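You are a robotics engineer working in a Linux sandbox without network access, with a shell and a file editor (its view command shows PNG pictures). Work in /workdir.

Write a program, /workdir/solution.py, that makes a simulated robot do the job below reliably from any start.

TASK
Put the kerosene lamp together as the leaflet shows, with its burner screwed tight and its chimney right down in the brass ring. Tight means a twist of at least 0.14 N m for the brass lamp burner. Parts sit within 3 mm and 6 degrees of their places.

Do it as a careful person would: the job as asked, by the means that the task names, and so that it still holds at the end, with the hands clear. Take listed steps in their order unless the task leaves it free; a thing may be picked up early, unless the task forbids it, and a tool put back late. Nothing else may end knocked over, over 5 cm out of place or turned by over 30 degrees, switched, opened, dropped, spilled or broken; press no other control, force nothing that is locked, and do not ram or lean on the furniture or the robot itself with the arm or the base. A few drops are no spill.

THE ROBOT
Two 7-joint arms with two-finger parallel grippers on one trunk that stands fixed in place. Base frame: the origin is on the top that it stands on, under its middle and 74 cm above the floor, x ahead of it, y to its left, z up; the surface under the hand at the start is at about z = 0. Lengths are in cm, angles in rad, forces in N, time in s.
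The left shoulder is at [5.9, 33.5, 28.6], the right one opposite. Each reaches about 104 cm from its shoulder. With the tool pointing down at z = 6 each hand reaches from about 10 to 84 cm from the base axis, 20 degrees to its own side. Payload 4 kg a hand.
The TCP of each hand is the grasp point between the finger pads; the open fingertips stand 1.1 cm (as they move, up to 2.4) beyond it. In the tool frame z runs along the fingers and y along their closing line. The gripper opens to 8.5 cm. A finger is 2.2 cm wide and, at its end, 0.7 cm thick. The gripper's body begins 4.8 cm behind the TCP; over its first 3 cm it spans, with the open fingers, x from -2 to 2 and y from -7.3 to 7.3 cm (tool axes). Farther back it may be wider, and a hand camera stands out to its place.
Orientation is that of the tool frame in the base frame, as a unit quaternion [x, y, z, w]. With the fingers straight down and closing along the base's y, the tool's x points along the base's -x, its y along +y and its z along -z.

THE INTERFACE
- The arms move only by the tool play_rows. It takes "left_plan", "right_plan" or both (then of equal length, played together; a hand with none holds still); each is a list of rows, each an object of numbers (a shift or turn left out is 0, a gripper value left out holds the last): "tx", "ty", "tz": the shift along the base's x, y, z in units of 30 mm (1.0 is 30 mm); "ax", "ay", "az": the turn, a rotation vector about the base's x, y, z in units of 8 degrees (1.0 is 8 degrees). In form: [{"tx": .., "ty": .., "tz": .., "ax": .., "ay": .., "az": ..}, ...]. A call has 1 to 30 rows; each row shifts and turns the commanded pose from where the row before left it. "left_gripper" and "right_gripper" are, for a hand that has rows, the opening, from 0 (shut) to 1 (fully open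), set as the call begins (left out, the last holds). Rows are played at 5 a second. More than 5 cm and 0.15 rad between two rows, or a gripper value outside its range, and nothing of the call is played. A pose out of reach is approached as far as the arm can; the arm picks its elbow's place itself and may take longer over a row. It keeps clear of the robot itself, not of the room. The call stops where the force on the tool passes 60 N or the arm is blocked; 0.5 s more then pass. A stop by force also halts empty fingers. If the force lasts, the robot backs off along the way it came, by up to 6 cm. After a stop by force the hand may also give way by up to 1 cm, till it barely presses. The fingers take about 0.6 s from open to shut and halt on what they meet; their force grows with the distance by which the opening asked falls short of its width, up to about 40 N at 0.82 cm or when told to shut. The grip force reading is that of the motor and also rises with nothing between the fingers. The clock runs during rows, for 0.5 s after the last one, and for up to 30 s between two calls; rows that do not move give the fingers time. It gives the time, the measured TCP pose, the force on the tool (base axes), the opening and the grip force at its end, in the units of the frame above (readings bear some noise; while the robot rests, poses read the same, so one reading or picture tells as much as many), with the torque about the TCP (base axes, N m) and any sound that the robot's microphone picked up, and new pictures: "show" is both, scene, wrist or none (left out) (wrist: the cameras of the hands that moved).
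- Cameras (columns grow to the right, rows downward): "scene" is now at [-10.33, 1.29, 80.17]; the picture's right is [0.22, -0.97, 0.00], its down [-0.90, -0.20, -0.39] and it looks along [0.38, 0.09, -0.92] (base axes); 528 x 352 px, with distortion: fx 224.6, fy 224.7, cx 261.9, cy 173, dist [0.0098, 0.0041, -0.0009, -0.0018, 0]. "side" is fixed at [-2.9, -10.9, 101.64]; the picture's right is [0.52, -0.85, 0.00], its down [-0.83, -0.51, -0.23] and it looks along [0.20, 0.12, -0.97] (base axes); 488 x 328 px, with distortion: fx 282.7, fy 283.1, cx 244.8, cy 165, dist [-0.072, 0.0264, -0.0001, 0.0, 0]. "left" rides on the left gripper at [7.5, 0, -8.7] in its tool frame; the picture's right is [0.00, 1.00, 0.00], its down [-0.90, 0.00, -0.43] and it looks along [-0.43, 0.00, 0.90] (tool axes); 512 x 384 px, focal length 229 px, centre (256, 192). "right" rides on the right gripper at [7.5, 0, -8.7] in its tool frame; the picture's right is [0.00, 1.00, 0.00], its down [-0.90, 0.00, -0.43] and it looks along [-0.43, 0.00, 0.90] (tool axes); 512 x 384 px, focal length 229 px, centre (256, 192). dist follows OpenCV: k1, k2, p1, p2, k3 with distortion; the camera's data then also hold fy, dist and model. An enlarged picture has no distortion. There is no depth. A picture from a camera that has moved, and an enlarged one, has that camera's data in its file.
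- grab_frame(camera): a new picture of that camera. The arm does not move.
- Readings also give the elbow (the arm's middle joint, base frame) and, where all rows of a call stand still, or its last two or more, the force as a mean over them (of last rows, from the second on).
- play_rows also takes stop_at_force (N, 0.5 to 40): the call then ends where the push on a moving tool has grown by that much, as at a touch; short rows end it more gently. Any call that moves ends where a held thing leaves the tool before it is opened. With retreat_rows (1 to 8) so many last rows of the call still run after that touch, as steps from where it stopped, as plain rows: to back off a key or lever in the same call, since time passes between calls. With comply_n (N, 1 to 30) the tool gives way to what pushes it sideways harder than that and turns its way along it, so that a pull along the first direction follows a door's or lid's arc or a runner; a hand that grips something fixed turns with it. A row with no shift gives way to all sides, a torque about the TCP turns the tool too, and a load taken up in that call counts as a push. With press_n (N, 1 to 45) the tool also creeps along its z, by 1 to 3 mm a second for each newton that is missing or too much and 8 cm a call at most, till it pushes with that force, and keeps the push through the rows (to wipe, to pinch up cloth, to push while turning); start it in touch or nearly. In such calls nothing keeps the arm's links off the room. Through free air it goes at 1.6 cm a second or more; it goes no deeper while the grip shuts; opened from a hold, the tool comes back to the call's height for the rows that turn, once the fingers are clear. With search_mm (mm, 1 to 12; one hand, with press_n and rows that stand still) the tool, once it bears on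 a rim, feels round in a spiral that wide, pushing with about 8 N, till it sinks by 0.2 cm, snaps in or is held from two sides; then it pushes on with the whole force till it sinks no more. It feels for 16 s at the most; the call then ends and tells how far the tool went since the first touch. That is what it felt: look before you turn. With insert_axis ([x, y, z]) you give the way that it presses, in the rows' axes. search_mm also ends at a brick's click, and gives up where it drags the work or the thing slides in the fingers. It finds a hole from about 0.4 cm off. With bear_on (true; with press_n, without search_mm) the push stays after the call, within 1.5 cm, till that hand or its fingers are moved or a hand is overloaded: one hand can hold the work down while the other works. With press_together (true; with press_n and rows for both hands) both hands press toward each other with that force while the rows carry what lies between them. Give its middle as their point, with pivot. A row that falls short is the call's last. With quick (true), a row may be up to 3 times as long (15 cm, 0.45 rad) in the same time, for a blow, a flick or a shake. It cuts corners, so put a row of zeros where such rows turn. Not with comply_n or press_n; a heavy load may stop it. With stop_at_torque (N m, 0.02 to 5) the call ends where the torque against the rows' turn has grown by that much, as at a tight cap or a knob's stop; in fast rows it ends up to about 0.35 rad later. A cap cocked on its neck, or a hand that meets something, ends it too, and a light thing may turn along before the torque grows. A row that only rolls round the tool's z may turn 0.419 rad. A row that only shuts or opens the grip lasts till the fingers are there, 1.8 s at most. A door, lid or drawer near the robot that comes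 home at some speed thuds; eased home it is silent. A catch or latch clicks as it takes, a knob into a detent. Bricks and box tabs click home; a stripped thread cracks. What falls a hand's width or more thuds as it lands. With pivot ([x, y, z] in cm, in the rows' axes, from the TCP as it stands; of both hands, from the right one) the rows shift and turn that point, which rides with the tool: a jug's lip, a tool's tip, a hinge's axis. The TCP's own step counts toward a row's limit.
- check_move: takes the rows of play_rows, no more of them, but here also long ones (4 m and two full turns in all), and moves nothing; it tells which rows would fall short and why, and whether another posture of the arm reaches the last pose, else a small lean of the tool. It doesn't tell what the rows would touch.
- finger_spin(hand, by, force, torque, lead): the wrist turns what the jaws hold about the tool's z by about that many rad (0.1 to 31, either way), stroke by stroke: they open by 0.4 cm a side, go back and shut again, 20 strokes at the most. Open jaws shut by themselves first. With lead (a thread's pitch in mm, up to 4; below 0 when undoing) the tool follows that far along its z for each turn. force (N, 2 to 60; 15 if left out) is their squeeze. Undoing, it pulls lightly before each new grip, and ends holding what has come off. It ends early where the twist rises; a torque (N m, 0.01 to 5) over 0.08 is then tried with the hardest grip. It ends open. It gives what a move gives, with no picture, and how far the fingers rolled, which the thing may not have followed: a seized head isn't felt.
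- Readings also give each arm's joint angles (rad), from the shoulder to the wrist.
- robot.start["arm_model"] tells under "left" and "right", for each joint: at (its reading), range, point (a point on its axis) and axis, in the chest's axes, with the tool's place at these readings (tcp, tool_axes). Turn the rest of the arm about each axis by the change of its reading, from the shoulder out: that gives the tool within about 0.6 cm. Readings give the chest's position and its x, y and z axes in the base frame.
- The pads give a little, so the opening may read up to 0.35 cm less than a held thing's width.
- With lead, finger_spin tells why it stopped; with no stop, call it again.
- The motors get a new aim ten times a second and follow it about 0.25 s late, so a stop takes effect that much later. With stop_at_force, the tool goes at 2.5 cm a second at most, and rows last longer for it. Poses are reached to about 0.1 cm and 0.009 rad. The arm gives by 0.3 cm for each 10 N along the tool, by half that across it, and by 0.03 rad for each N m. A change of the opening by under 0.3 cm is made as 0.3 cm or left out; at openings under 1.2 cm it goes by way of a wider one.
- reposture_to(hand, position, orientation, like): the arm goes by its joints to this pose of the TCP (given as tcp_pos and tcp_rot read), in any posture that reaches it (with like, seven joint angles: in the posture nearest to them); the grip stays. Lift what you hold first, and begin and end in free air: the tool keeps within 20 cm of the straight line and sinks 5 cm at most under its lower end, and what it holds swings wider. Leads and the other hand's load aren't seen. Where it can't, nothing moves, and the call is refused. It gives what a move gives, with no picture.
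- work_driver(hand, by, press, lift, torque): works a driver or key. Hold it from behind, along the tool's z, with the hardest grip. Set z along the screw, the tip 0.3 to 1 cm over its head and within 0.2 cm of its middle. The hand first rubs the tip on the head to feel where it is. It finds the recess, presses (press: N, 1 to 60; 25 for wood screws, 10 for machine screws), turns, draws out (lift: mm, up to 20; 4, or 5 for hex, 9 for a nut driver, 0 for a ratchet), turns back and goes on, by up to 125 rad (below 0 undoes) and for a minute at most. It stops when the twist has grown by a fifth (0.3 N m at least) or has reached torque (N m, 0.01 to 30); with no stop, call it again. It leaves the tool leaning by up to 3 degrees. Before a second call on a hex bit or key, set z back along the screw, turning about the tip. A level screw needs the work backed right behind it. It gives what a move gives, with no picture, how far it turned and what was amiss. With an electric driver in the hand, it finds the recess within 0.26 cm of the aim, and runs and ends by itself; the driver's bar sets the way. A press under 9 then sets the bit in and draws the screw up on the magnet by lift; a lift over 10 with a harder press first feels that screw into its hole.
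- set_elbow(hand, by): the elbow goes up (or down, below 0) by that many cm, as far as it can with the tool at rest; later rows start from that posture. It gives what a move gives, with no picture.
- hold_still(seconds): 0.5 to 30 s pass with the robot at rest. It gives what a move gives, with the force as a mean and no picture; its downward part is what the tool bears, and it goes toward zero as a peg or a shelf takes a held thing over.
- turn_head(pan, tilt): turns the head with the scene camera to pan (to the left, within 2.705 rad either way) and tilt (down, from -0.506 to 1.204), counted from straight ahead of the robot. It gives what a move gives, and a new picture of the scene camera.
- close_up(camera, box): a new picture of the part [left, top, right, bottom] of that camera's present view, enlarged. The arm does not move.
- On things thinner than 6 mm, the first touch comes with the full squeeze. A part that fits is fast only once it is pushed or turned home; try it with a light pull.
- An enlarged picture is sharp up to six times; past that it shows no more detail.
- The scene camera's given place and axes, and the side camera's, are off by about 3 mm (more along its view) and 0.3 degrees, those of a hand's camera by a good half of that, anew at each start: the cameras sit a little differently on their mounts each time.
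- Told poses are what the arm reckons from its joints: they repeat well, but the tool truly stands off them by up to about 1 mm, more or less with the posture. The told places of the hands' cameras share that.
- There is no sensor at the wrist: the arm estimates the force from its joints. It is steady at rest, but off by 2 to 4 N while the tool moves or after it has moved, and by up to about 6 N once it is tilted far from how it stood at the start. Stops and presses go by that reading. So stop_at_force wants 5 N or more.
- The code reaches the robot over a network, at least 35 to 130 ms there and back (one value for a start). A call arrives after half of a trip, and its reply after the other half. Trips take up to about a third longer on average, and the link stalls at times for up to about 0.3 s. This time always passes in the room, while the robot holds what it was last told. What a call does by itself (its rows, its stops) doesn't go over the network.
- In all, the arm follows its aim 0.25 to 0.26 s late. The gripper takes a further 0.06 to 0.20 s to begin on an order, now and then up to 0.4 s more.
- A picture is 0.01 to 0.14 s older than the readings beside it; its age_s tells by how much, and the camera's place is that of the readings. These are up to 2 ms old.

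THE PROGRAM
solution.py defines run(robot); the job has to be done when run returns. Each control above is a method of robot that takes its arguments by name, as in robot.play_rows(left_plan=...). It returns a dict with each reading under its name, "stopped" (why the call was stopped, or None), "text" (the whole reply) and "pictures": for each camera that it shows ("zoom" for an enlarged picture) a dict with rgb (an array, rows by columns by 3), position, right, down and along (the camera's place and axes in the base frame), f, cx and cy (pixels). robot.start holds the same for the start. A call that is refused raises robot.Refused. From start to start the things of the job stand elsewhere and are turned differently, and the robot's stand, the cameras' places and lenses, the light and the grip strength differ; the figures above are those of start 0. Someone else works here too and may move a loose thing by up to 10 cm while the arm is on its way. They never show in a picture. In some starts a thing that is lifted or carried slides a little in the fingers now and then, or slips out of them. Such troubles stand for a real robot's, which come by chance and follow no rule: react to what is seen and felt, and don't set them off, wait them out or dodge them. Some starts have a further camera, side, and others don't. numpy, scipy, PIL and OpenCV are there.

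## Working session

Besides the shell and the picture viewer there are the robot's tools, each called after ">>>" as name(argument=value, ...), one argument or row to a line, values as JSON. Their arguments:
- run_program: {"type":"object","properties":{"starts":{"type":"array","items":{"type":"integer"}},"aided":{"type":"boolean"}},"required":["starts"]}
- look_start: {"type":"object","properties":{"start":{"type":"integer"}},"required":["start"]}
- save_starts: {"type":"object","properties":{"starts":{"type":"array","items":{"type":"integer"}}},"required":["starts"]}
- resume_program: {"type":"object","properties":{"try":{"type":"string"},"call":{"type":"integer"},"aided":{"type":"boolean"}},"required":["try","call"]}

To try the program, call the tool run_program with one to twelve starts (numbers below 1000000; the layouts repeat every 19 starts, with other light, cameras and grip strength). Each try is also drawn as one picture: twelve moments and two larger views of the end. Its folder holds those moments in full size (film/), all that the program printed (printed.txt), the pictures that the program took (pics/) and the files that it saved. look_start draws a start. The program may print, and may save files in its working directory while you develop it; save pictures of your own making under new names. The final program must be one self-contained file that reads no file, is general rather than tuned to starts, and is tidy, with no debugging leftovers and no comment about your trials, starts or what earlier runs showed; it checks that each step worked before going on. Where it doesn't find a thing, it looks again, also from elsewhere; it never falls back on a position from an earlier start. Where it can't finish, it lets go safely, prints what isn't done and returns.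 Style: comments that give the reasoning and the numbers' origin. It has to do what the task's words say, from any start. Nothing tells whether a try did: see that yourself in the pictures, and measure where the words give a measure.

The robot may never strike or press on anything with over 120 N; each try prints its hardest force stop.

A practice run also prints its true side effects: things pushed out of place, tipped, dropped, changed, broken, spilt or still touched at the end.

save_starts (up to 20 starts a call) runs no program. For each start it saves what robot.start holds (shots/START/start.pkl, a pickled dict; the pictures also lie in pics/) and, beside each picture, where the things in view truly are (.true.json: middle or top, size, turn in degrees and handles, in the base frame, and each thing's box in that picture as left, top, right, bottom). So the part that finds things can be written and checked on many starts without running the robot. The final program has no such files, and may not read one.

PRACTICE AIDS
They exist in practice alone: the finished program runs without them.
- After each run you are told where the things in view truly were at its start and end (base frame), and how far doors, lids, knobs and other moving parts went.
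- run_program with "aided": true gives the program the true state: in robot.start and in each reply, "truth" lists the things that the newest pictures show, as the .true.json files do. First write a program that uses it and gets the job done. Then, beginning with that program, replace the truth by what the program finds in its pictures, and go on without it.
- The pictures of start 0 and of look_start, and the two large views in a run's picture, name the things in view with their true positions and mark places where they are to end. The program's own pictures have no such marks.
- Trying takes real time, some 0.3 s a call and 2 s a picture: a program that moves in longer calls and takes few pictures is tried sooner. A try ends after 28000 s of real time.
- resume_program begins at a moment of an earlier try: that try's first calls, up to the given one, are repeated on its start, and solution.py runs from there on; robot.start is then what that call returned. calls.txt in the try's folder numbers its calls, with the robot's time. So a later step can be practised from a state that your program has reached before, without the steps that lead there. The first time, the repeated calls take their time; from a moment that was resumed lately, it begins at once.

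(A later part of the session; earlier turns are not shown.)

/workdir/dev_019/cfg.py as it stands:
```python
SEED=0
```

```bash
cd /workdir; cat dev/p4_job.py; cat dev/mk.sh dev/hooks.py dev/drops.py dev/cfg.py
```

```text
# ---------------------------------------------------------------- choosing grips

LEANS = (0.0, 0.09, -0.09, 0.18, -0.18, 0.3, -0.3, 0.45, -0.45, 0.55, -0.55, 0.68, -0.7, -0.85, -1.0, -1.15)


@dataclass
class Load:
    """A part in a hand; its foot and axis are in the tool frame."""
    hand: str
    part: Part
    grip: Grip
    foot: np.ndarray = None
    axis: np.ndarray = None
    for_lamp: bool = False   # otherwise it has to be set down and gripped anew first

    def seen_at(self, pose, tcp, axes):
        return replace(self, foot=(pose.foot - tcp) @ axes, axis=pose.axis @ axes)

    def pose(self, tcp, axes):
        return Pose(tcp + axes @ self.foot, axes @ self.axis)

    def slant(self):
        return 0.0 if self.grip.skew else slant(np.eye(3), self.axis)

    def lean_down(self):
        """The lean to put it on the table with: as near to upright as may be, unless it has to lie."""
        lying = self.part is WICK or self.grip is self.part.spare
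        return np.clip(self.slant() - lying * np.sign(self.slant()) * np.pi / 2, *self.part.leans)


def hover(tcp, axes, height):
    """The TCP on the way in to this one, with the fingertips at the given height."""
    # Straight from above, unless the tool leans so far that the palm would hide the part.
    way = UP + np.cross(axes[..., 1], UP) * np.tan(np.maximum(-slant(axes) - 0.45, 0))[..., None]
    return tcp + way * (height + tip_drop(axes, 4.0) - tcp[..., 2])[..., None]


class Planner:
    """Chooses hands and poses that leave room for the fingers, the camera and the arm."""

    def __init__(self, world, mounts):
        self.world, self.mounts = world, mounts

    def sight_line(self, load):
        """A direction from the hand's camera, in the tool frame, in which the lamp shows clear of the load."""
        sights = unit(np.array([(x, y, 1) for y in (0, 0.3, 0.45) for x in (-0.2, -0.15, -0.1, -0.05, 0)]))
        r, z, _ = load.part.profile.T
        middles = load.foot + np.outer(z, load.axis) - self.mounts[load.hand].origin
        angles = (np.linalg.norm(np.cross(sights[:, None], middles), axis=-1) - r) / np.linalg.norm(middles, axis=-1)
        return sights[np.minimum(angles.min(1), 0.14).argmax()]  # the ring spans about 0.12 rad a side

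    def over_lamp(self, load, axes):
        """TCPs for an upright load: to look at the lamp from, over the lamp, and on its seat."""
        lamp, part = self.world.pose[BASE].foot, load.part
        seat = lamp + UP * part.seat - axes @ load.foot
        above = seat + UP * (CARRY - part.seat)
        camera, sight = above + axes @ self.mounts[load.hand].origin, axes @ self.sight_line(load)
        seen = camera + sight * (part.seat + 1 - camera[..., 2:]) / sight[..., 2:]
        return above + (lamp - seen) * [1, 1, 0], above, seat

    def placing(self, load, yaw):
        """The cost and the tool axes of the best way to set a load on the lamp; yaw is the present one."""
        axes = tool_axes(yaw + YAWS, load.slant())
        cost = sum(self.world.rate(load.hand, tcp, axes, load.grip.opening, (load.part, BASE))
                   for tcp in self.over_lamp(load, axes)) / 2 + 0.05 * np.abs(YAWS)
        return cost.min(), axes[cost.argmin()]

    def gripping(self, load, axes, tried):
        """The cost, TCP and axes of the best of these ways to take a load up; tried are those that failed."""
        world, hand, part, arm = self.world, load.hand, load.part, self.world.arms[load.hand]
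        pose, (support, floor) = world.pose[part], world.support(part)
        tcp = grip_pose(load.grip, pose, axes, floor)
        places = np.array([tcp, hover(tcp, axes, max(CARRY, pose.top(part) + 4)), tcp + UP * CARRY])
        # The spheres are fatter than the fingers and the base's handle is only on one side, so as
        # a last resort a tighter way may be felt out.
        cost = np.minimum(world.rate(hand, places, axes, load.grip.opening, (part, support)).sum(0),
                          world.rate(hand, places, axes, load.grip.opening, (part, support, HANDLE), -0.5).sum(0) + 16)
        cost += 0.05 * np.abs(arm.posture(tcp, axes)[0][:, 6]) + 4 * np.abs(slant(axes))
        for old in (old for old_hand, old in tried if old_hand == hand):
            cost += 0.3 + 2.0 * (Rotation.from_matrix(axes @ old.T).magnitude() < 0.6)
        best = cost.argmin()
        return cost[best] + np.linalg.norm((pose.foot - arm.shoulder)[:2]) / 100, tcp[best], axes[best]

    def picking(self, part, tried):
        """The tool axes that suit a loose part best, and the load that it will then be."""
        pose, choices = self.world.pose[part], []
        ways = [(part.grip, YAWS)]
        if abs(pose.axis[2]) <= 0.97:  # the pads have to meet a lying part squarely
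            ways = [(grip, np.array([np.arctan2(pose.axis[1], pose.axis[0]) + grip.skew + half_turn]))
                    for grip in (part.grip, part.spare) if grip for half_turn in (0, np.pi)]
        for hand, lean, (grip, yaws) in product(HANDS, LEANS, ways):
            cost, tcp, axes = self.gripping(Load(hand, part, grip), tool_axes(yaws, lean), tried)
            load = Load(hand, part, grip).seen_at(pose, tcp, axes)
            if np.isfinite(cost) and grip is part.grip and abs(load.slant()) <= part.max_slant:
                choices.append((cost + self.placing(load, heading(axes))[0], axes, replace(load, for_lamp=True)))
            # Otherwise it goes by way of the table; twice, if it can't be righted in one go.
            left_over = abs(load.slant() - load.lean_down()) if grip is part.grip else 2.0
            choices.append((cost + 7 + 0.5 * abs(load.slant()) + 12 * left_over, axes, load))
        cost, axes, load = min(choices, key=lambda choice: choice[0])
        if not np.isfinite(cost):
            raise Trouble(f"no hand can get at the {part.name}")
        return axes, load

    def putting_down(self, load, yaw):
        """The TCP and tool axes that set a load on a free spot, where the next grip is a better one."""
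        world, part, choices = self.world, load.part, []
        axes = tool_axes(yaw + YAWS, load.lean_down())
        hung, first = load.pose(np.zeros(3), axes), load.pose(np.zeros(3), axes[0])
        tilt, lowest = first.tilt(), min(first.bottom(part), -tip_drop(axes[0], load.grip.width))
        # If it is left lying, the next grip has to come from beyond its top.
        next_axes = tool_axes(yaw + YAWS) if tilt < 0.5 else tool_axes(np.arctan2(*hung.axis.T[1::-1]), -1.0)
        shoulder = world.arms[load.hand].shoulder * [1, 1, 0]
        for radius, bearing in ((r, b) for r in range(29, 78, 6) for b in np.arange(-1.5, 1.51, 0.15)):
            spot = shoulder + radius * turn(UP, bearing)[:, 0]
            if world.over_table(spot) > 12:  # it may roll
                tcp = spot - hung.at(part.height / 2) * [1, 1, 0] - UP * lowest
                cost = sum(world.rate(load.hand, tcp + UP * up, axes, load.grip.opening)
                           + np.minimum(world.rate(load.hand, tcp + UP * up, next_axes, part.grip.opening), 3)
                           for up in (0.5, CARRY))
                size = max(part.radius, np.sin(tilt) * part.height / 2)
                cost += max(8 + size - world.distance(spot + UP), 0) ** 2 + 0.05 * np.abs(YAWS)
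                cost += np.linalg.norm(spot - {**world.lost, **world.pose}[BASE].foot) / 30
                choices.append((cost.min(), tcp[cost.argmin()], axes[cost.argmin()]))
        cost, tcp, axes = min(choices, key=lambda choice: choice[0], default=(np.inf, None, None))
        if not np.isfinite(cost):
            raise Trouble(f"there is no room to put the {part.name} down")
        return tcp, axes

    def strokes(self):
        """The hand, first heading and angle of the longest free stroke round the lamp's axis."""
        yaws, choices = np.arange(-np.pi, np.pi + 3.2, 0.1), []
        axes = tool_axes(yaws)
        tcp = grip_pose(BURNER.grip, Pose(self.world.pose[BASE].at(BURNER_HOME), UP), axes, BURNER.floor)
        for hand in HANDS:
            cost = self.world.rate(hand, tcp, axes, BURNER.grip.opening, (BASE,))
            cost += 0.1 * self.world.arms[hand].posture(tcp, axes)[0][:, 6] ** 2
            for count in (32, 24, 12):
                worst = np.lib.stride_tricks.sliding_window_view(cost, count).max(1)
                choices.append((worst.min() - 0.05 * count, hand, yaws[worst.argmin() + count - 1], 0.1 * (count - 1)))
        cost, hand, yaw, angle = min(choices)
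        if not np.isfinite(cost):
            raise Trouble("no hand has room to turn the burner")
        return hand, yaw, angle


# ---------------------------------------------------------------- the job

PRESS = 15.0                 # holds the lamp by its friction on the table, up to about 0.3 N m
TWIST = 0.2                  # the 0.14 N m asked for, and a margin for the reading
THREAD = 0.2 / (2 * np.pi)   # cm that the burner sinks for each rad
FREE_THREAD = 18.0           # the thread has three turns; this much of it runs freely
ATTEMPTS = 12                # at one part; righting one that is upside down takes three


class Job:
    def __init__(self, robot):
        self.world = World({hand: Arm(robot.start, hand) for hand in HANDS})
        self.body = Body(robot, self.world)
        self.eyes = Eyes(self.body, self.world)
        self.planner = Planner(self.world, self.eyes.mounts)
        self.load = None
        self.tried = []          # (hand, axes) of the grips tried on the present part
        self.busy = None         # the hand that worked last
        self.tight = False

    def survey(self, needed):
        """Find whatever isn't placed, from further viewpoints until all is found."""
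        world, held = self.world, self.load and self.load.part
        missing = [part for part in SOUGHT if part not in (*world.pose, *world.fitted, held)]
        # What someone has moved is still in sight of the hand; what has fallen may be anywhere.
        if self.busy and not self.eyes.touched & set(missing):
            missing = self.eyes.find(missing, [self.busy])
        for outward in (0.0, 0.8, -0.6, 1.4):
            for hand in sorted(HANDS, key=lambda hand: hand != self.busy):
                if missing and not (self.load and self.load.hand == hand):
                    with suppress(Trouble):  # any viewpoint is better than none
                        self.body.park(hand, outward * world.arms[hand].side)
                    missing = self.eyes.find(missing, ["scene", hand])
        for part in set(missing) & set(needed):
            self.eyes.touched |= {part} - {BASE}  # it may have been knocked over
            raise Trouble(f"the {part.name} is nowhere to be seen")

    def holding(self):
        # The pads give by up to 0.35 cm, and a part may have slid to where it is narrower.
        return -0.8 < self.body.gap(self.load.hand) - self.load.grip.width < 0.45

    def check_grip(self):
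        if not self.holding():
            raise Trouble(f"the jaws stand at {self.body.gap(self.load.hand):.1f} cm, not at the part's width")

    def pick(self, part):
        body, world, touched = self.body, self.world, part in self.eyes.touched
        axes, planned = self.planner.picking(part, self.tried)
        hand, grip = planned.hand, planned.grip
        self.busy = hand
        self.tried.append((hand, axes))
        floor, top = world.support(part)[1], world.pose[part].top(part)

        def aim():
            """The TCP for the part as it was last seen, with the pads square to it."""
            nonlocal axes
            pose = world.pose[part]
            if abs(pose.axis[2]) <= 0.97:
                off = np.arctan2(pose.axis[1], pose.axis[0]) + grip.skew - heading(axes)
                axes = turn(UP, wrap(2 * off) / 2) @ axes
            return grip_pose(grip, pose, axes, floor)

        def feel_to(place):
            if body.feel(hand, place - body.pose(hand)[0], 0.5):
                raise Trouble(f"the fingers met something beside the {part.name}")

        # Look on arriving and again from close by: the part may have been moved meanwhile.
        body.travel(hand, hover(aim(), axes, max(CARRY, top + 4)), axes, opening=grip.opening)
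        self.eyes.confirm(hand, part)
        if touched:  # it may lie right beside something taller
            body.move(hand, hover(aim(), axes, max(top + 1.3, 10)), axes=axes)
            feel_to(hover(aim(), axes, top + 1.3))
        else:
            body.move(hand, hover(aim(), axes, top + 1.3), axes=axes)
        self.eyes.confirm(hand, part)
        tcp = aim()
        if touched or np.linalg.norm(hover(tcp, axes, top + 1.3) - body.pose(hand)[0]) > 0.3:
            body.move(hand, hover(tcp, axes, top + 1.3), axes=axes)
        self.eyes.touched.add(part)
        feel_to(tcp)
        body.jaws(hand, 0)
        pose = world.pose.pop(part)
        self.load = planned.seen_at(pose, *body.pose(hand))
        self.load.foot[1] = -self.load.axis[1] * (grip.tips + BITE)  # the pads have centred it
        self.check_grip()
        body.move(hand, tcp + UP * (CARRY - (pose.foot[2] if pose.axis[2] > 0.9 else 0)))
        self.check_grip()

    def measure_load(self):
        """See how the part sits in the fingers by now."""
        self.check_grip()
        seen = self.eyes.held(self.load)
        if seen.score > SURE:
            self.load = self.load.seen_at(seen, *self.body.pose(self.load.hand))
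        return seen.score > SURE

    def release(self):
        """Let go and rise; until it is seen again, the part counts as lost where it was left."""
        load, self.load = self.load, None
        tcp, axes = self.body.pose(load.hand)
        pose = self.world.lost[load.part] = load.pose(tcp, axes)
        self.body.jaws(load.hand, load.grip.opening)
        self.body.rise(load.hand, max(CARRY, pose.top(load.part) + 2.5) + tip_drop(axes, load.grip.opening))
        return pose

    def set_aside(self):
        """Put the load on the table, upright if the grip allows, to be gripped anew."""
        body, hand, part = self.body, self.load.hand, self.load.part
        self.measure_load()
        tcp, axes = self.planner.putting_down(self.load, heading(body.pose(hand)[1]))
        body.travel(hand, tcp + UP * CARRY, axes, self.load)
        self.measure_load()
        low = min(self.load.pose(tcp, axes).bottom(part), tcp[2] - tip_drop(axes, self.load.grip.width))
        body.move(hand, tcp + UP * (1.2 - low))
        body.feel(hand, -2.2 * UP, 0.2)
        self.tried = []
        pose = self.release()
        if pose.tilt() < 0.2:  # otherwise it topples, and has to be sought
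            self.eyes.record(part, Pose(pose.foot * [1, 1, 0], UP))

    def set_on_lamp(self):
        body, world, hand, part = self.body, self.world, self.load.hand, self.load.part
        cost, axes = self.planner.placing(self.load, heading(body.pose(hand)[1]))
        if not np.isfinite(cost) or abs(self.load.slant()) > part.max_slant + 0.15:
            self.load.for_lamp = False
< truncated lines 273-309 >
...'t find the burner's knurl")
        body.play(hand, [STILL] * 2 + [(np.zeros(3), -UP * angle / count)] * count, press_n=press)
        # The torque reading drifts by as much as is asked for, so take its fall on letting go.
        held = body.now[hand + "_torque"][2]
        body.jaws(hand, BURNER.grip.opening)
        return (before - heading(body.pose(hand)[1]) + 0.5) % (2 * np.pi) - 0.5, held - body.now[hand + "_torque"][2]

    def sight_burner(self, hand):
        """The burner's foot, seen between the open fingers."""
        world = self.world
        guess = Pose(world.pose[BASE].at(world.fitted[BURNER]), UP)
        seen = fit(self.eyes.zoom(hand, guess.at(2.4), 3.8), self.eyes.shape(BURNER), guess, 1.2, 0.3, 0.01)
        if seen.score < SURE:
            raise Trouble("the burner isn't between the fingers")
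        foot = seen.at(2.4) - UP * 2.4
        world.pose[BASE].foot = foot * [1, 1, 0]
        return foot

    def screw(self):
        """Screw the burner down. The hand presses as it turns, or the lamp would turn along."""
        body, world = self.body, self.world
        hand, yaw, reach = self.planner.strokes()
        self.busy, axes = hand, tool_axes(yaw - reach)

        def knurl():
            return grip_pose(BURNER.grip, Pose(world.pose[BASE].at(world.fitted[BURNER]), UP), axes, BURNER.floor)

        body.travel(hand, hover(knurl(), axes, CARRY), axes, opening=BURNER.grip.opening)
        if self.eyes.on_lamp(hand, Shape(BASE))[0].score > 0.7:  # the neck is bare
            world.lost[BURNER] = Pose(world.pose[BASE].at(world.fitted.pop(BURNER)), UP)
            raise Trouble("the burner has come off the lamp")
        self.eyes.confirm(hand, BASE)
        body.move(hand, knurl() + UP * 3.6, axes=axes)
        if body.feel(hand, knurl() - body.pose(hand)[0], 0.5):
            raise Trouble("the fingers met something beside the burner")
        # The hand has to turn about the lamp's own axis. Two looks from opposite sides show how
        # far the camera is off, since that error turns with the tool.
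        first, first_axes = self.sight_burner(hand), body.pose(hand)[1]
        body.roll(hand, reach)
        start, axes = self.sight_burner(hand), body.pose(hand)[1]
        self.eyes.error[hand][:2] += np.linalg.solve((axes - first_axes)[:2, :2], (start - first)[:2])
        turned = begun = (BURNER.seat - world.fitted[BURNER]) / THREAD
        twists, press = [], PRESS
        for count in range(40):
            free = FREE_THREAD - turned
            # Long strokes while the thread runs freely; then short ones, which can't spin the lamp far.
            angle, pace = (min(free, reach), 0.2) if free > 0.5 else (0.02 * press, 0.06)
            body.roll(hand, max(angle - reach + (yaw - heading(body.pose(hand)[1]) + 0.5) % (2 * np.pi) - 0.5, 0))
            # A thread that is slow to take shows in the height, which is seen to 0.1 cm or 3 rad.
            turned = min(turned, begun + (start - self.sight_burner(hand))[2] / THREAD + 3.2)
            world.fitted[BURNER] = max(BURNER.seat - turned * THREAD, BURNER_HOME)
            if count >= 6 and turned < 5:
                world.pose[BURNER] = Pose(world.pose[BASE].at(world.fitted.pop(BURNER)), UP)
                raise Trouble("the thread doesn't take")
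            body.move(hand, knurl(), axes=tool_axes(heading(body.pose(hand)[1])))
            angle, twist = self.stroke(hand, angle, pace, press)
            turned += angle
            twists += [twist] if free <= 0.5 else []
            if len(twists) >= 2 and min(twists[-2:]) >= TWIST:
                world.fitted[BURNER], self.tight = BURNER_HOME, True
                self.sight_burner(hand)
                return body.rise(hand, CARRY + 2.4)
            if len(twists) >= 2 and min(twists[-2:]) > 0.1 and twist < TWIST:
                press = min(press + 3, 30)  # the lamp slips on the table too soon
        raise Trouble("the burner turns and turns without getting tight")

    def withdraw(self):
        """After a trouble: take stock of the grip, and get both hands clear."""
        if self.load and not self.holding():
            load, self.load = self.load, None
            self.body.jaws(load.hand, load.grip.opening)
            # The first place to look for it is right below, on the lamp or on the table.
            below = load.pose(*self.body.pose(load.hand)).foot * [1, 1, 0]
            on_lamp = BASE in self.world.pose and np.linalg.norm(below - self.world.pose[BASE].foot) < 2
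            self.world.lost[load.part] = Pose(below + UP * load.part.seat * on_lamp, UP)
        elif self.busy and not self.load and self.body.gap(self.busy) < 3.3:
            self.body.jaws(self.busy, BURNER.grip.opening)
        if self.busy:
            hanging = self.load.grip.tips if self.load else 0
            self.body.rise(self.busy, max(CARRY + hanging + 2.5, 26))

    def to_do(self):
        return [part for part in ORDER if part not in self.world.fitted or (part is BURNER and not self.tight)]

    def prepare(self):
        """Lift the hands, which may start over the leaflet and in the head's way, and see the room."""
        for hand in HANDS:
            self.body.rise(hand, 42.0)
        self.eyes.room()
        for hand in sorted(HANDS, key=lambda hand: abs(self.body.pose(hand)[0][1])):
            self.body.park(hand)
        self.eyes.room()

    def advance(self, part):
        """Take a part a step further: to a better grip, or to its place."""
        self.survey((BASE, part))
        if part not in self.world.fitted:
            if self.load is None:
                self.pick(part)
            if not self.load.for_lamp:
                return self.set_aside()
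            self.set_on_lamp()
        if not self.tight:
            self.screw()

    def persist(self, step, finished, what):
        """Repeat a step until it is finished, getting clear after each trouble."""
        for _ in range(ATTEMPTS):
            try:
                step()
            except Trouble as trouble:
                print(f"{what}: {trouble}")
                with suppress(Trouble):
                    self.withdraw()
            if finished():
                return
        raise Trouble(f"giving up on the {what}")

    def do(self):
        self.persist(self.prepare, lambda: self.world.leaflet is not None, "room")
        for part in ORDER:
            self.tried = []
            self.persist(lambda: self.advance(part), lambda: part not in self.to_do(), part.name)
            for hand in HANDS:
                if abs(self.body.joints(hand)[2]) > 1.0:
                    with suppress(Trouble):
                        self.body.park(hand)

    def leave(self):
        """Put down whatever is still held, and take the hands away."""
        if self.load:
            with suppress(Trouble):
                self.set_aside()
        if self.load:  # no free spot was reached, so it goes down where it is
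            with suppress(Trouble):
                self.body.feel(self.load.hand, -UP * self.body.pose(self.load.hand)[0][2])
                self.release()
        if self.busy:
            with suppress(Trouble):
                self.body.park(self.busy)


def run(robot):
    job = Job(robot)
    try:
        job.do()
    except Trouble as trouble:
        print(trouble)
    job.leave()
    left = ", ".join(part.name for part in job.to_do())
    print(f"Not done: {left}" if left else "The lamp is put together, and its burner is tight.")
#!/bin/bash
cd /workdir/dev; cat "$@" > /workdir/solution.py


# ======== development hooks (not part of the final program)
import pickle,time,traceback
np.set_printoptions(precision=2,suppress=True,linewidth=250)
NAMES={BASE:'green lamp base',BURNER:'brass lamp burner',WICK:'lamp wick',RING:'brass chimney ring',DOME:'steel flame dome',CHIMNEY:'glass lamp chimney'}
class DEV: T={};log=[];calls=[];job=None;clock=0;cpu=time.process_time();tag=[];twists=[]
def trace(*a):
    with open('trace.txt','a') as f: print('%3d %5.1f p%-3d'%(len(DEV.calls),DEV.clock,len(DEV.log)-1),' '*len(DEV.tag),*a,file=f)
def tmid(part):
    t=DEV.T.get(NAMES[part])
    if t is None: return None
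    c=np.array(t['centre'],float)
    if part is BASE: c[:2]+=1.7*np.array([np.cos(np.radians(t['yaw'])),np.sin(np.radians(t['yaw']))])
    return c
def show(part,p):
    c=tmid(part);s='%s %.2f foot %s tilt %.1f'%(part.name,p.score,p.foot,np.degrees(np.arccos(np.clip(p.axis[2],-1,1))))
    return s if c is None else s+' ERR %s ttilt %s'%(p.at(part.height/2)-c,DEV.T[NAMES[part]]['tilt'])
_call=Body.call
def call(self,c,**a):
    cpu=time.process_time()-DEV.cpu;t=time.time();r=_call(self,c,**a);DEV.cpu=time.process_time()
    for x in r.get('truth',[]): DEV.T[x['name']]=x
    DEV.clock=r.get('clock',DEV.clock)
    DEV.calls.append((c,{k:(len(v) if 'plan' in k else v) for k,v in a.items()},dict({k:v for k,v in r.items() if k!='pictures'},wall=(t,time.time()),cpu=cpu)))
    if r.get('stopped'): trace('stopped:',r['stopped'][:90])
    if 'sound' in r: trace('sound',r['sound'])
    if c=='close_up':
        w=self.world
        DEV.log.append(dict(cam=a['camera'],box=a['box'],pic=r['pictures']['zoom'],truth=dict(DEV.T),tag=list(DEV.tag),call=len(DEV.calls),now={k:v for k,v in self.now.items() if k not in('pictures','truth','arm_model','text')},
            fitted={p.name:z for p,z in w.fitted.items()},pose={p.name:(q.foot.copy(),q.axis.copy()) for p,q in w.pose.items()},lost={p.name:(q.foot.copy(),q.axis.copy()) for p,q in w.lost.items()},holder=w.holder,leaflet=w.leaflet,table=w.table))
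    return r
Body.call=call
def wrapm(cls,name,after=None,before=None):
    f=getattr(cls,name)
    def g(self,*a,**k):
        if before: trace(name,before(self,*a,**k))
        DEV.tag.append((name,[x.name if isinstance(x,Part) else (x.foot.copy(),x.axis.copy()) if isinstance(x,Pose) else x for x in a if isinstance(x,(Part,Pose,str,float))]))
        try: r=f(self,*a,**k)
        except Trouble as e:
            if not getattr(e,'told',0): trace('TROUBLE in',name,e);e.told=1
            raise
        finally: DEV.tag.pop()
        if after: trace(name,'->',after(self,r,*a,**k))
        return r
    setattr(cls,name,g)
def tr(*parts): return [(p.name,DEV.T[NAMES[p]]['centre'],DEV.T[NAMES[p]]['tilt'],DEV.T[NAMES[p]]['yaw']) for p in parts if NAMES[p] in DEV.T]
wrapm(Eyes,'examine',lambda s,r,n,p,g:n+' '+show(p,r)+' guess %.2f'%g.score)
wrapm(Eyes,'held',lambda s,r,l:show(l.part,r)+' off %s gap %s'%(r.foot-l.pose(*s.body.pose(l.hand)).foot,s.body.gap(l.hand)))
wrapm(Eyes,'on_lamp',lambda s,r,h,p:show(BASE,r[0]))
wrapm(Eyes,'lamp_under',lambda s,r,*a:r)
wrapm(Eyes,'seated',lambda s,r,h,p:(r,None if tmid(p) is None else tmid(p)-tmid(BASE)+UP*(4.1-p.seat-p.height/2),tr(p)))
wrapm(Eyes,'find',lambda s,r,*a:[p.name for p in r],lambda s,p,c:([x.name for x in p],c)) if 0 else None
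wrapm(Eyes,'tiles',lambda s,r,n:(n,len(r)))
wrapm(Eyes,'room',lambda s,r:(s.world.leaflet,DEV.T.get('leaflet',{}).get('centre'),DEV.T.get('leaflet',{}).get('yaw')))
wrapm(Eyes,'confirm')
wrapm(Planner,'picking',lambda s,r,p,t:(p.name,r[1].hand,'yaw %.2f lean %.2f'%(heading(r[0]),slant(r[0])),r[1].for_lamp,'spare' if r[1].grip is p.spare else ''))
wrapm(Job,'pick',lambda s,r,p:('gap',s.body.gap(s.busy)))
wrapm(Planner,'putting_down',lambda s,r,l,y:(r[0],'yaw %.2f lean %.2f'%(heading(r[1]),slant(r[1])),'slant %.2f'%l.slant()))
wrapm(Job,'set_on_lamp');wrapm(Job,'set_aside',lambda s,r:tr(*[p for p in s.eyes.touched if p not in s.world.fitted]),lambda s:'');wrapm(Job,'screw',None,lambda s:'');wrapm(Job,'withdraw',None,lambda s:'');wrapm(Job,'survey')
wrapm(Job,'release',None,lambda s:('tcp',s.body.pose(s.load.hand)[0],'foot',s.load.pose(*s.body.pose(s.load.hand)).foot,'F',s.body.now[s.load.hand+'_force']))
wrapm(Job,'sight_burner',lambda s,r,*a:(r,None if tmid(BURNER) is None else r+UP*2.05-tmid(BURNER),tr(BASE,BURNER)))
def _st(s,r,h,angle,pace,press):
    if pace<.1: DEV.twists.append(round(r[1],2))
    return 'asked %.2f turned %.2f twist %.2f press %s z %.2f'%(angle,r[0],r[1],press,s.body.pose(h)[0][2])
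wrapm(Job,'stroke',_st)
wrapm(Body,'park',None,lambda s,*a:a)
_run=run
def run(robot):
    for x in robot.start.get('truth',[]): DEV.T[x['name']]=x
    try: _run(robot)
    except Exception: trace(traceback.format_exc());raise
    finally:
        pickle.dump((DEV.log,DEV.calls),open('log.pkl','wb'));print('twists',DEV.twists,'t',DEV.clock,'cpu %.0f'%sum(c[2]['cpu'] for c in DEV.calls))

# ======== development only: let go of parts on purpose, to practise the recovery
import zlib
class DROP: rows=None;rng=None;done=set();parts=()
_play=Body.play
def play(self,hand,steps,opening=None,**o):
    job=DEV.job
    if DROP.rows is not None and job.load and opening is None and not o:
        if len(steps)>DROP.rows:
            k=DROP.rows;DROP.rows=None
            if k: _play(self,hand,steps[:k])
            trace('DROP',job.load.part.name,'at',job.load.pose(*self.pose(hand)).foot)
            _play(self,hand,[(a/2,b/2) for a,b in steps[k:k+1]]*2,self.gap(hand)+1.0)
            _play(self,hand,[STILL],0)
            return 'stopped: the held thing left the tool'
        DROP.rows-=len(steps)
    return _play(self,hand,steps,opening,**o)
Body.play=play
_pick=Job.pick
def pick(self,part):
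    if part in DROP.parts and part not in DROP.done:
        DROP.rows=int(DROP.rng.choice([3,4,5,6,9,11,13]));DROP.done.add(part)
    return _pick(self,part)
Job.pick=pick
_init=Job.__init__
def init(self,robot):
    DEV.job=self;_init(self,robot)
    DROP.rng=np.random.default_rng(zlib.crc32(repr(robot.start['right_joint angles']+list(robot.start['pictures']['scene']['position'])).encode())+SEED)
    DROP.parts=[ORDER[i] for i in sorted(DROP.rng.choice(POOL,NDROP,replace=False))];print('drops',[p.name for p in DROP.parts])
Job.__init__=init
def quick_do(self):
    self.persist(self.prepare, lambda: self.world.leaflet is not None, "room")
    ok=set()
    def step(part):
        self.survey((BASE,part))
        if self.load is None: self.pick(part)
        if not self.load.for_lamp: return self.set_aside()
        load=self.load;cost,axes=self.planner.placing(load,heading(self.body.pose(load.hand)[1]))
        self.body.travel(load.hand,self.planner.over_lamp(load,axes)[0],axes,load)
        good=self.measure_load();tilt=np.degrees(self.load.pose(*self.body.pose(load.hand)).tilt())
        trace('RESULT',part.name,good,tilt,tr(part))
        if not good or tilt>8: self.load.for_lamp=False;raise Trouble('bad hold')
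        ok.add(part);print('recovered',part.name,'t',DEV.clock);self.set_aside()
    for part in DROP.parts:
        self.tried=[]
        try: self.persist(lambda:step(part),lambda:part in ok,part.name)
        except Trouble as e:
            print(e)
            if self.load: self.set_aside()
            self.world.fitted.setdefault(part,0) if 0 else None
if QUICK: Job.do=quick_do
SEED=1;POOL=[0,1,3];NDROP=2;QUICK=True;ATTEMPTS=6
```

```bash
cd /workdir; sed -n 232,282p dev/p4_job.py; ls runs | tail -5; ls runs/020* | head -20; cat tmp/far.py tmp/offplan.py tmp/offlie.py tmp/show.py tmp/calls.py
```

```text
        self.check_grip()
        body.move(hand, tcp + UP * (CARRY - (pose.foot[2] if pose.axis[2] > 0.9 else 0)))
        self.check_grip()

    def measure_load(self):
        """See how the part sits in the fingers by now."""
        self.check_grip()
        seen = self.eyes.held(self.load)
        if seen.score > SURE:
            self.load = self.load.seen_at(seen, *self.body.pose(self.load.hand))
        return seen.score > SURE

    def release(self):
        """Let go and rise; until it is seen again, the part counts as lost where it was left."""
        load, self.load = self.load, None
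        tcp, axes = self.body.pose(load.hand)
        pose = self.world.lost[load.part] = load.pose(tcp, axes)
        self.body.jaws(load.hand, load.grip.opening)
        self.body.rise(load.hand, max(CARRY, pose.top(load.part) + 2.5) + tip_drop(axes, load.grip.opening))
        return pose

    def set_aside(self):
        """Put the load on the table, upright if the grip allows, to be gripped anew."""
        body, hand, part = self.body, self.load.hand, self.load.part
        self.measure_load()
        tcp, axes = self.planner.putting_down(self.load, heading(body.pose(hand)[1]))
        body.travel(hand, tcp + UP * CARRY, axes, self.load)
        self.measure_load()
        low = min(self.load.pose(tcp, axes).bottom(part), tcp[2] - tip_drop(axes, self.load.grip.width))
        body.move(hand, tcp + UP * (1.2 - low))
        body.feel(hand, -2.2 * UP, 0.2)
        self.tried = []
        pose = self.release()
        if pose.tilt() < 0.2:  # otherwise it topples, and has to be sought
            self.eyes.record(part, Pose(pose.foot * [1, 1, 0], UP))

    def set_on_lamp(self):
        body, world, hand, part = self.body, self.world, self.load.hand, self.load.part
        cost, axes = self.planner.placing(self.load, heading(body.pose(hand)[1]))
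        if not np.isfinite(cost) or abs(self.load.slant()) > part.max_slant + 0.15:
            self.load.for_lamp = False
            raise Trouble(f"this grip won't get the {part.name} onto the lamp")
        body.travel(hand, self.planner.over_lamp(self.load, axes)[0], axes, self.load)
        # One camera measures both load and lamp from one pose, so the error of its mount cancels.
        if not self.measure_load():
            self.load.for_lamp = False
            raise Trouble(f"the {part.name} can't be made out between the fingers")
        axes = body.pose(hand)[1]
        if (axes @ self.load.axis)[2] < np.cos(0.15):
            raise Trouble(f"the {part.name} has swung in the fingers")
        self.eyes.confirm(hand, BASE)
020_start28
020_start32
020_start33
020_start34
020_start37
runs/020_start19:
calls.txt
film
film.png
log.pkl
pics
printed.txt
solution.py
trace.txt

runs/020_start20:
calls.txt
film
film.png
log.pkl
pics
printed.txt
solution.py
trace.txt

from sil2 import *
half=int(sys.argv[1]);ims=[]
for ci,c in enumerate(cases()):
    if ci%2!=half: continue
    part=c['part'];o=[]
    for kind in ('head','wrist','close'):
      for ms in ([c[kind][-6:]] if kind!='close' else [[m] for m in c[kind]]):
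        if not ms: continue
        e=eyes(c['run'],ms[0]);e.world.pose.pop(part,None);e.touched=set(ORDER);e.world.lost.setdefault(part,Pose(c['c']*[1,1,0]+[6,5,0],UP));n=[0]
        def zoom(name,point,half):
            n[0]+=1
            if kind=='close': return View(ms[0]['pic'])
            m=min(ms,key=lambda m:np.abs(Camera.of(m['pic']).project(point)/Camera.of(m['pic']).size-.5).max());return crop(m,point,half) or View(m['pic'])
        e.zoom=zoom;e.tiles=lambda name:[View(m['pic']) for m in ms];e.camera=lambda name:Camera.of(ms[0]['pic']);t0=time.time()
        if kind=='close':
            p=e.examine('x',part,Pose(c['c']*[1,1,0]+[.5,-.5,0]-UP*(part.height*.6-1.5),UP));im=bgr(ms[0]);v=View(ms[0]['pic'])
            cs,_=cv2.findContours(silhouette(v,part,p).astype(np.uint8),cv2.RETR_EXTERNAL,cv2.CHAIN_APPROX_NONE);cv2.drawContours(im,cs,-1,(0,0,255),2);cv2.circle(im,tuple(v.project(p.at(part.height)).astype(int).tolist()),6,(0,255,0),-1)
            if part is not RING and ms[0] is c['close'][0]: ims.append(im)
        else: e.find([part],['x']);p=e.world.pose.get(part)
        o.append(f'{kind[0]} n{n[0]} '+('-' if p is None else '%.2f t%3.0f e%.1f'%(p.score,np.degrees(p.tilt()),np.linalg.norm(p.at(part.height/2)-c['c']))))
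    print(c['run'],'%-7s %3d'%(part.name,c['tilt']),' | '.join('%-22s'%x for x in o),flush=True)
mont(ims,6,f'{"ab"[half]}.png',.45)
import sys,pickle,json,glob,time;sys.path.insert(0,'/workdir')
import solution as S
from solution import *
np.set_printoptions(precision=2,suppress=True,linewidth=200)
N={BASE:'green lamp base',BURNER:'brass lamp burner',WICK:'lamp wick',RING:'brass chimney ring',DOME:'steel flame dome',CHIMNEY:'glass lamp chimney'}
def truth(i):
    T={}
    for f in glob.glob(f'/workdir/shots/{i}/pics/*.true.json'):
        for t in json.load(open(f))['things']: T[t['name']]=t
    return T
def world(i):
    s=pickle.load(open(f'/workdir/shots/{i}/start.pkl','rb'));T=truth(i)
    w=World({h:Arm(s,h) for h in HANDS})
    for p,n in N.items():
        t=T[n];c=np.array(t['centre'],float);c[2]=p.rest
        if p is BASE:c[:2]+=1.7*np.array([np.cos(np.radians(t['yaw'])),np.sin(np.radians(t['yaw']))])
        w.pose[p]=Pose(c,UP)
    b,k=w.pose[BURNER].foot,w.pose[WICK].foot
    w.holder=np.append((b+k)[:2]/2,np.arctan2(*(k-b)[1::-1]))
    t=T['leaflet'];a=np.radians(t['yaw']+90);w.leaflet=np.array([t['centre'][0]-9.65*np.cos(a),t['centre'][1]-9.65*np.sin(a),a])
    w.table=table_outline(View(s['pictures']['scene']))
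    mounts={}
    for hand in HANDS:
        camera=Camera.of(s['pictures'][hand]);tcp,axes=np.array(s[hand+'_tcp_pos']),Rotation.from_quat(s[hand+'_tcp_rot']).as_matrix()
        mounts[hand]=replace(camera, origin=(camera.origin - tcp) @ axes, axes=camera.axes @ axes)
    return w,Planner(w,mounts)
if __name__=='__main__':
  for i in range(19):
    w,P=world(i);o=[];t0=time.time()
    for p in ORDER:
        try: ax,l=P.picking(p,[]);o.append('%s:%s%+.2f%s'%(p.name,l.hand[0],slant(ax),'' if l.for_lamp else ' RELAY'))
        except Trouble as e:o.append(p.name+':NONE')
        w.pose.pop(p);w.fitted[p]=p.seat
        if p is BURNER: o.append('screw:%s %.1f'%P.strokes()[::2])
    print(i,*o,'%.1fs'%(time.time()-t0))
from offplan import *
from collections import Counter
rng=np.random.default_rng(0)
def lying(w,p,tilt,gap):
    w.pose.pop(p,None);home=HOME[p]
    for _ in range(3000):
        a=turn(UP,rng.uniform(0,7))@[np.sin(tilt),0,np.cos(tilt)];q=Pose(0*UP,a)
        q=Pose(home*[1,1,0]+np.r_[rng.normal(0,6,2),0]-a*[1,1,0]*p.height/2-UP*q.bottom(p),a)
        r,z,_=p.profile.T;d=(w.distance(q.at(z[:,None]),(HANDLE,))-r).min()
        if gap[0]<d<gap[1] and w.over_table(q.foot)>3: return q
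if __name__=='__main__':
 for p in ORDER:
    for tilt in p.tilts:
      if tilt==0 or (tilt>3 and p is CHIMNEY): continue
      for gap in((0,.3),(1,30)):
        C=Counter();t0=time.time()
        for i in range(19):
            w,P=world(i);HOME={k:v.foot for k,v in w.pose.items()}
            for k in ORDER[:ORDER.index(p)]: w.pose.pop(k);w.fitted[k]=k.seat
            q=lying(w,p,tilt,gap)
            if q is None: continue
            w.pose[p]=q
            try:
                ax,l=P.picking(p,[]);r='lamp'
                tcp=grip_pose(l.grip,q,ax,0);tight=not np.isfinite(w.rate(l.hand,tcp,ax,l.grip.opening,(p,)))
                if not l.for_lamp:
                    w.pose.pop(p);P.putting_down(l,heading(ax));r='spare' if l.grip is p.spare else '>%.1f'%(round(abs(l.slant()-l.lean_down())*2)/2)
                r+='T'*tight
            except Trouble as e:r=str(e)[:12]
            C[r]+=1
        print(p.name,'%.0f'%np.degrees(tilt),gap,dict(C),'%.1fs'%((time.time()-t0)/19),flush=True)
import sys,pickle,glob
from data import *
C={}
def get(s):
    r,i=s.split(':')
    if r not in C: C[r]=pickle.load(open(glob.glob(f'/workdir/runs/{r.replace("_","_start")}/log.pkl')[0],'rb'))[0]
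    m=C[r][int(i)];m['id']=s;return m
if __name__=='__main__': mont([bgr(get(a)) for a in sys.argv[1:]],4,'/workdir/tmp/a.png',.75)
import pickle,sys,numpy as np
log,calls=pickle.load(open(sys.argv[1]+'/log.pkl','rb'))
a,b=int(sys.argv[2]),int(sys.argv[3]);t0=0
for i,(c,arg,r) in enumerate(calls):
    dt=r.get('clock',t0)-t0;t0=r.get('clock',t0)
    if a<=i+1<=b:
        h=arg.get('hand') or ('left' if 'left_plan' in arg else 'right')
        print(i+1,c[:6],'sim %.1f wall %.1f'%(dt,r['wall'][1]-r['wall'][0]),{k[-7:]:(round(v,2) if isinstance(v,float) else v) for k,v in arg.items() if k not in('box','position','orientation','like')},*([h[0],r[h+'_tcp_pos'],'F',r[h+'_force'],'T',r[h+'_torque'],r[h+'_finger_gap'],r[h+'_grasp_force'],np.round(r[h+'_joint angles'],1).tolist() if len(sys.argv)>4 else '',r['stopped'] or ''] if h+'_force' in r else []))
```

```bash
cd /workdir; sed -n 282,316p dev/p4_job.py; cat tmp/sil2.py tmp/data.py; for d in runs/020_*; do echo "== $d"; cat $d/printed.txt | head -20; done
```

```text
        self.eyes.confirm(hand, BASE)
        axes = righting(axes @ self.load.axis) @ axes
        _, above, seat = self.planner.over_lamp(self.load, axes)
        # Go on until the seat is felt, unless the fingers would meet the lamp first.
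        drop = max(part.floor + 0.15 + tip_drop(axes, part.grip.width) - seat[2], -0.8)
        if drop > part.catch:
            self.load.for_lamp = False
            raise Trouble(f"the {part.name} has slid too deep into the fingers")
        body.move(hand, above, seat + UP * (world.lamp_top() + 0.8 - part.seat), axes=axes)
        self.check_grip()
        touched = body.feel(hand, seat + UP * drop - body.pose(hand)[0], 0.2)
        high = body.pose(hand)[0][2] - seat[2]
        if touched and high > min(part.catch, max(drop, 0.6) + 0.3):
            raise Trouble(f"the {part.name} stops {high:.1f} cm over its seat")
        if not touched and not self.eyes.lamp_under(hand, part, part.seat + max(high, 0)):
            raise Trouble(f"the lamp isn't under the {part.name}")
        self.release()
        if not self.eyes.seated(hand, part):
            raise Trouble(f"the {part.name} doesn't sit on its seat")
        world.fitted[part] = part.seat

    def stroke(self, hand, angle, pace, press):
        """Grip the knurl, press, turn clockwise and let go; returns the angle and the twist held."""
        body, count = self.body, int(np.ceil(angle / pace))
        before = heading(body.pose(hand)[1])
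        body.jaws(hand, 0)
        if abs(body.gap(hand) - BURNER.grip.width) > 0.4:
            raise Trouble("the jaws don't find the burner's knurl")
        body.play(hand, [STILL] * 2 + [(np.zeros(3), -UP * angle / count)] * count, press_n=press)
        # The torque reading drifts by as much as is asked for, so take its fall on letting go.
        held = body.now[hand + "_torque"][2]
        body.jaws(hand, BURNER.grip.opening)
        return (before - heading(body.pose(hand)[1]) + 0.5) % (2 * np.pi) - 0.5, held - body.now[hand + "_torque"][2]

    def sight_burner(self, hand):
from fall import *
def hyps(e,view,part,where):
    cv=view.coarse(where);P=list(patches(cv,part,e.free(cv,part)));sh=Shape(part);px=cv.project(where)
    patch=min(P,key=lambda p:np.linalg.norm(centroid(p)-px),default=None)
    near=e.world.holder is not None and to_holder(where*[1,1,0],e.world.holder)<2
    G=[(view.put(Pose(UP*z,UP),part.height/2,view.project(where)),2.0,'U') for z in {0,part.rest*near}]
    if patch is not None: G+=[(g,.4,'L') for g in lay(cv,part,patch,[0,2.8] if near else [0])]
    R=[]
    for g,reach,k in G:
        if k=='L': r=refine(view,sh,refine(cv,sh,g,.2,.15),.2,.1);r2=fit(view,sh,refine(cv,sh,slide(cv,sh,g,.5),.2,.15),.2,.15,.1);L=[(k,r),('F',r2)]
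        else: L=[(k,fit(view,sh,g,reach,.2,.05))]
        for k,r in L: R.append(dict(k=k,edge=r.score,iou=0 if patch is None else overlap(silhouette(cv,part,r),patch),iou0=g.score,dz=r.bottom(part)-g.bottom(part),foot=r.foot,axis=r.axis,tilt=np.degrees(r.tilt()),tilt0=np.degrees(g.tilt()),bottom=r.bottom(part),un=unrest(part,r)))
    return R
def crop(m,where,half):
    p=dict(m['pic']);c=Camera.of(p);px=c.project(where);h=half*c.scale(where);
    if not c.shows(px): return None
    x0,y0=np.maximum(px-(h*1.33,h),0).astype(int);x1,y1=(px+(h*1.33,h)).astype(int);k=2
    p['rgb']=cv2.resize(p['rgb'][y0:y1,x0:x1],None,fx=k,fy=k,interpolation=cv2.INTER_CUBIC);p['f']*=k;p['cx']=(p['cx']-x0)*k;p['cy']=(p['cy']-y0)*k;return View(p)
if __name__=='__main__':
    out=[];half=int(sys.argv[1])
    for ci,c in enumerate(cases()):
        if ci%2!=half: continue
        part=c['part']
        for kind in('close','head','wrist'):
            ms=c[kind]
            if kind!='close':
                ms=sorted([m for m in ms if Camera.of(m['pic']).shows(Camera.of(m['pic']).project(c['c']))],key=lambda m:np.abs(Camera.of(m['pic']).project(c['c'])/Camera.of(m['pic']).size-.5).max())[:1]
            for m in ms:
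                e=eyes(c['run'],m);v=View(m['pic']) if kind=='close' else crop(m,c['c'],part.radius+.3*part.height+2.3);t0=time.time()
                out.append(dict(id=m['id'],kind=kind,part=part.name,c=c['c'],tilt=c['tilt'],R=hyps(e,v,part,c['c']),pic=v.picture,t=time.time()-t0))
    pickle.dump(out,open(f'sil2_{half}.pkl','wb'))
import pickle,glob,numpy as np,cv2,sys,re
sys.path.insert(0,'/workdir/tmp');from mont import mont
def load(pat='01[234]'):
    D=[]
    for f in sorted(glob.glob(f'/workdir/runs/{pat}_*/log.pkl')):
        log,_=pickle.load(open(f,'rb'))
        for i,m in enumerate(log): m['id']=f.split('/')[-2].replace('start','')+':%d'%i; D.append(m)
    return D
def bgr(m):
    im=m['pic']['rgb'][:,:,::-1].copy();cv2.putText(im,m['id'],(3,22),0,.7,(0,255,255),2);return im
== runs/020_start19
drops ['burner', 'dome']
burner: the right hand stopped on its way: stopped: the held thing left the tool
recovered burner t 88.5
dome: the right hand stopped on its way: out of reach
dome: the right hand stopped on its way: out of reach
dome: the right hand stopped on its way: out of reach
dome: the left hand stopped on its way: stopped: the held thing left the tool
dome: the left hand has no free way
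dome: the left hand has no free way
giving up on the dome
the left hand has no free way
Not done: burner, wick, ring, dome, chimney
twists [] t 218.5 cpu 12
== runs/020_start20
drops ['burner', 'wick']
burner: the right hand stopped on its way: stopped: the held thing left the tool
recovered burner t 164.1
wick: the right hand stopped on its way: stopped: the held thing left the tool
recovered wick t 224.6
Not done: burner, wick, ring, dome, chimney
twists [] t 242.7 cpu 20
== runs/020_start21
drops ['burner', 'wick']
burner: the left hand stopped on its way: stopped: the held thing left the tool
recovered burner t 64.2
wick: the left hand stopped on its way: stopped: the held thing left the tool
recovered wick t 158.2
Not done: burner, wick, ring, dome, chimney
twists [] t 180.2 cpu 14
== runs/020_start23
drops ['wick', 'dome']
wick: the right hand stopped on its way: stopped: the held thing left the tool
recovered wick t 128.4
dome: the left hand stopped on its way: stopped: the held thing left the tool
recovered dome t 245.1
Not done: burner, wick, ring, dome, chimney
twists [] t 264.2 cpu 15
== runs/020_start24
drops ['burner', 'dome']
burner: the right hand stopped on its way: stopped: the held thing left the tool
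recovered burner t 89.4
dome: the left hand stopped on its way: stopped: the held thing left the tool
recovered dome t 195.1
Not done: burner, wick, ring, dome, chimney
twists [] t 213.4 cpu 13
== runs/020_start26
drops ['burner', 'wick']
burner: the left hand stopped on its way: stopped: the held thing left the tool
burner: the burner is nowhere to be seen
burner: the burner is nowhere to be seen
burner: the burner is nowhere to be seen
burner: the burner is nowhere to be seen
burner: the burner is nowhere to be seen
giving up on the burner
wick: the left hand stopped on its way: stopped: the held thing left the tool
wick: the wick isn't where it was
wick: the wick lies differently than it seemed
recovered wick t 740.9
Not done: burner, wick, ring, dome, chimney
twists [] t 764.0 cpu 185
== runs/020_start27
drops ['burner', 'dome']
burner: the right hand stopped on its way: stopped: the held thing left the tool
burner: no hand can get at the burner
burner: no hand can get at the burner
burner: no hand can get at the burner
burner: no hand can get at the burner
burner: no hand can get at the burner
giving up on the burner
dome: the dome isn't where it was
dome: the right hand stopped on its way: stopped: the held thing left the tool
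recovered dome t 162.0
Not done: burner, wick, ring, dome, chimney
twists [] t 177.5 cpu 12
== runs/020_start28
drops ['burner', 'wick']
burner: the right hand stopped on its way: stopped: the held thing left the tool
recovered burner t 92.2
wick: the right hand stopped on its way: stopped: the held thing left the tool
recovered wick t 145.7
Not done: burner, wick, ring, dome, chimney
twists [] t 169.6 cpu 13
== runs/020_start32
drops ['wick', 'dome']
wick: the right hand stopped on its way: stopped: the held thing left the tool
recovered wick t 65.5
dome: the dome isn't where it was
dome: the right hand stopped on its way: stopped: the held thing left the tool
recovered dome t 186.9
Not done: burner, wick, ring, dome, chimney
twists [] t 205.6 cpu 13
== runs/020_start33
drops ['burner', 'dome']
burner: the left hand stopped on its way: stopped: the held thing left the tool
recovered burner t 72.9
dome: the left hand stopped on its way: stopped: the held thing left the tool
recovered dome t 106.8
Not done: burner, wick, ring, dome, chimney
twists [] t 122.8 cpu 9
== runs/020_start34
drops ['burner', 'wick']
burner: the right hand stopped on its way: stopped: the held thing left the tool
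burner: the burner is nowhere to be seen
burner: the burner is nowhere to be seen
burner: the burner is nowhere to be seen
burner: the burner is nowhere to be seen
burner: the burner is nowhere to be seen
giving up on the burner
wick: the wick isn't where it was
wick: the left hand stopped on its way: stopped: the held thing left the tool
wick: the wick lies differently than it seemed
wick: the wick isn't where it was
wick: the wick lies differently than it seemed
wick: the wick isn't where it was
giving up on the wick
Not done: burner, wick, ring, dome, chimney
twists [] t 561.7 cpu 129
== runs/020_start37
drops ['wick', 'dome']
wick: the right hand stopped on its way: stopped: the held thing left the tool
recovered wick t 67.8
dome: the right hand stopped on its way: stopped: the held thing left the tool
recovered dome t 226.0
Not done: burner, wick, ring, dome, chimney
twists [] t 242.3 cpu 15
```

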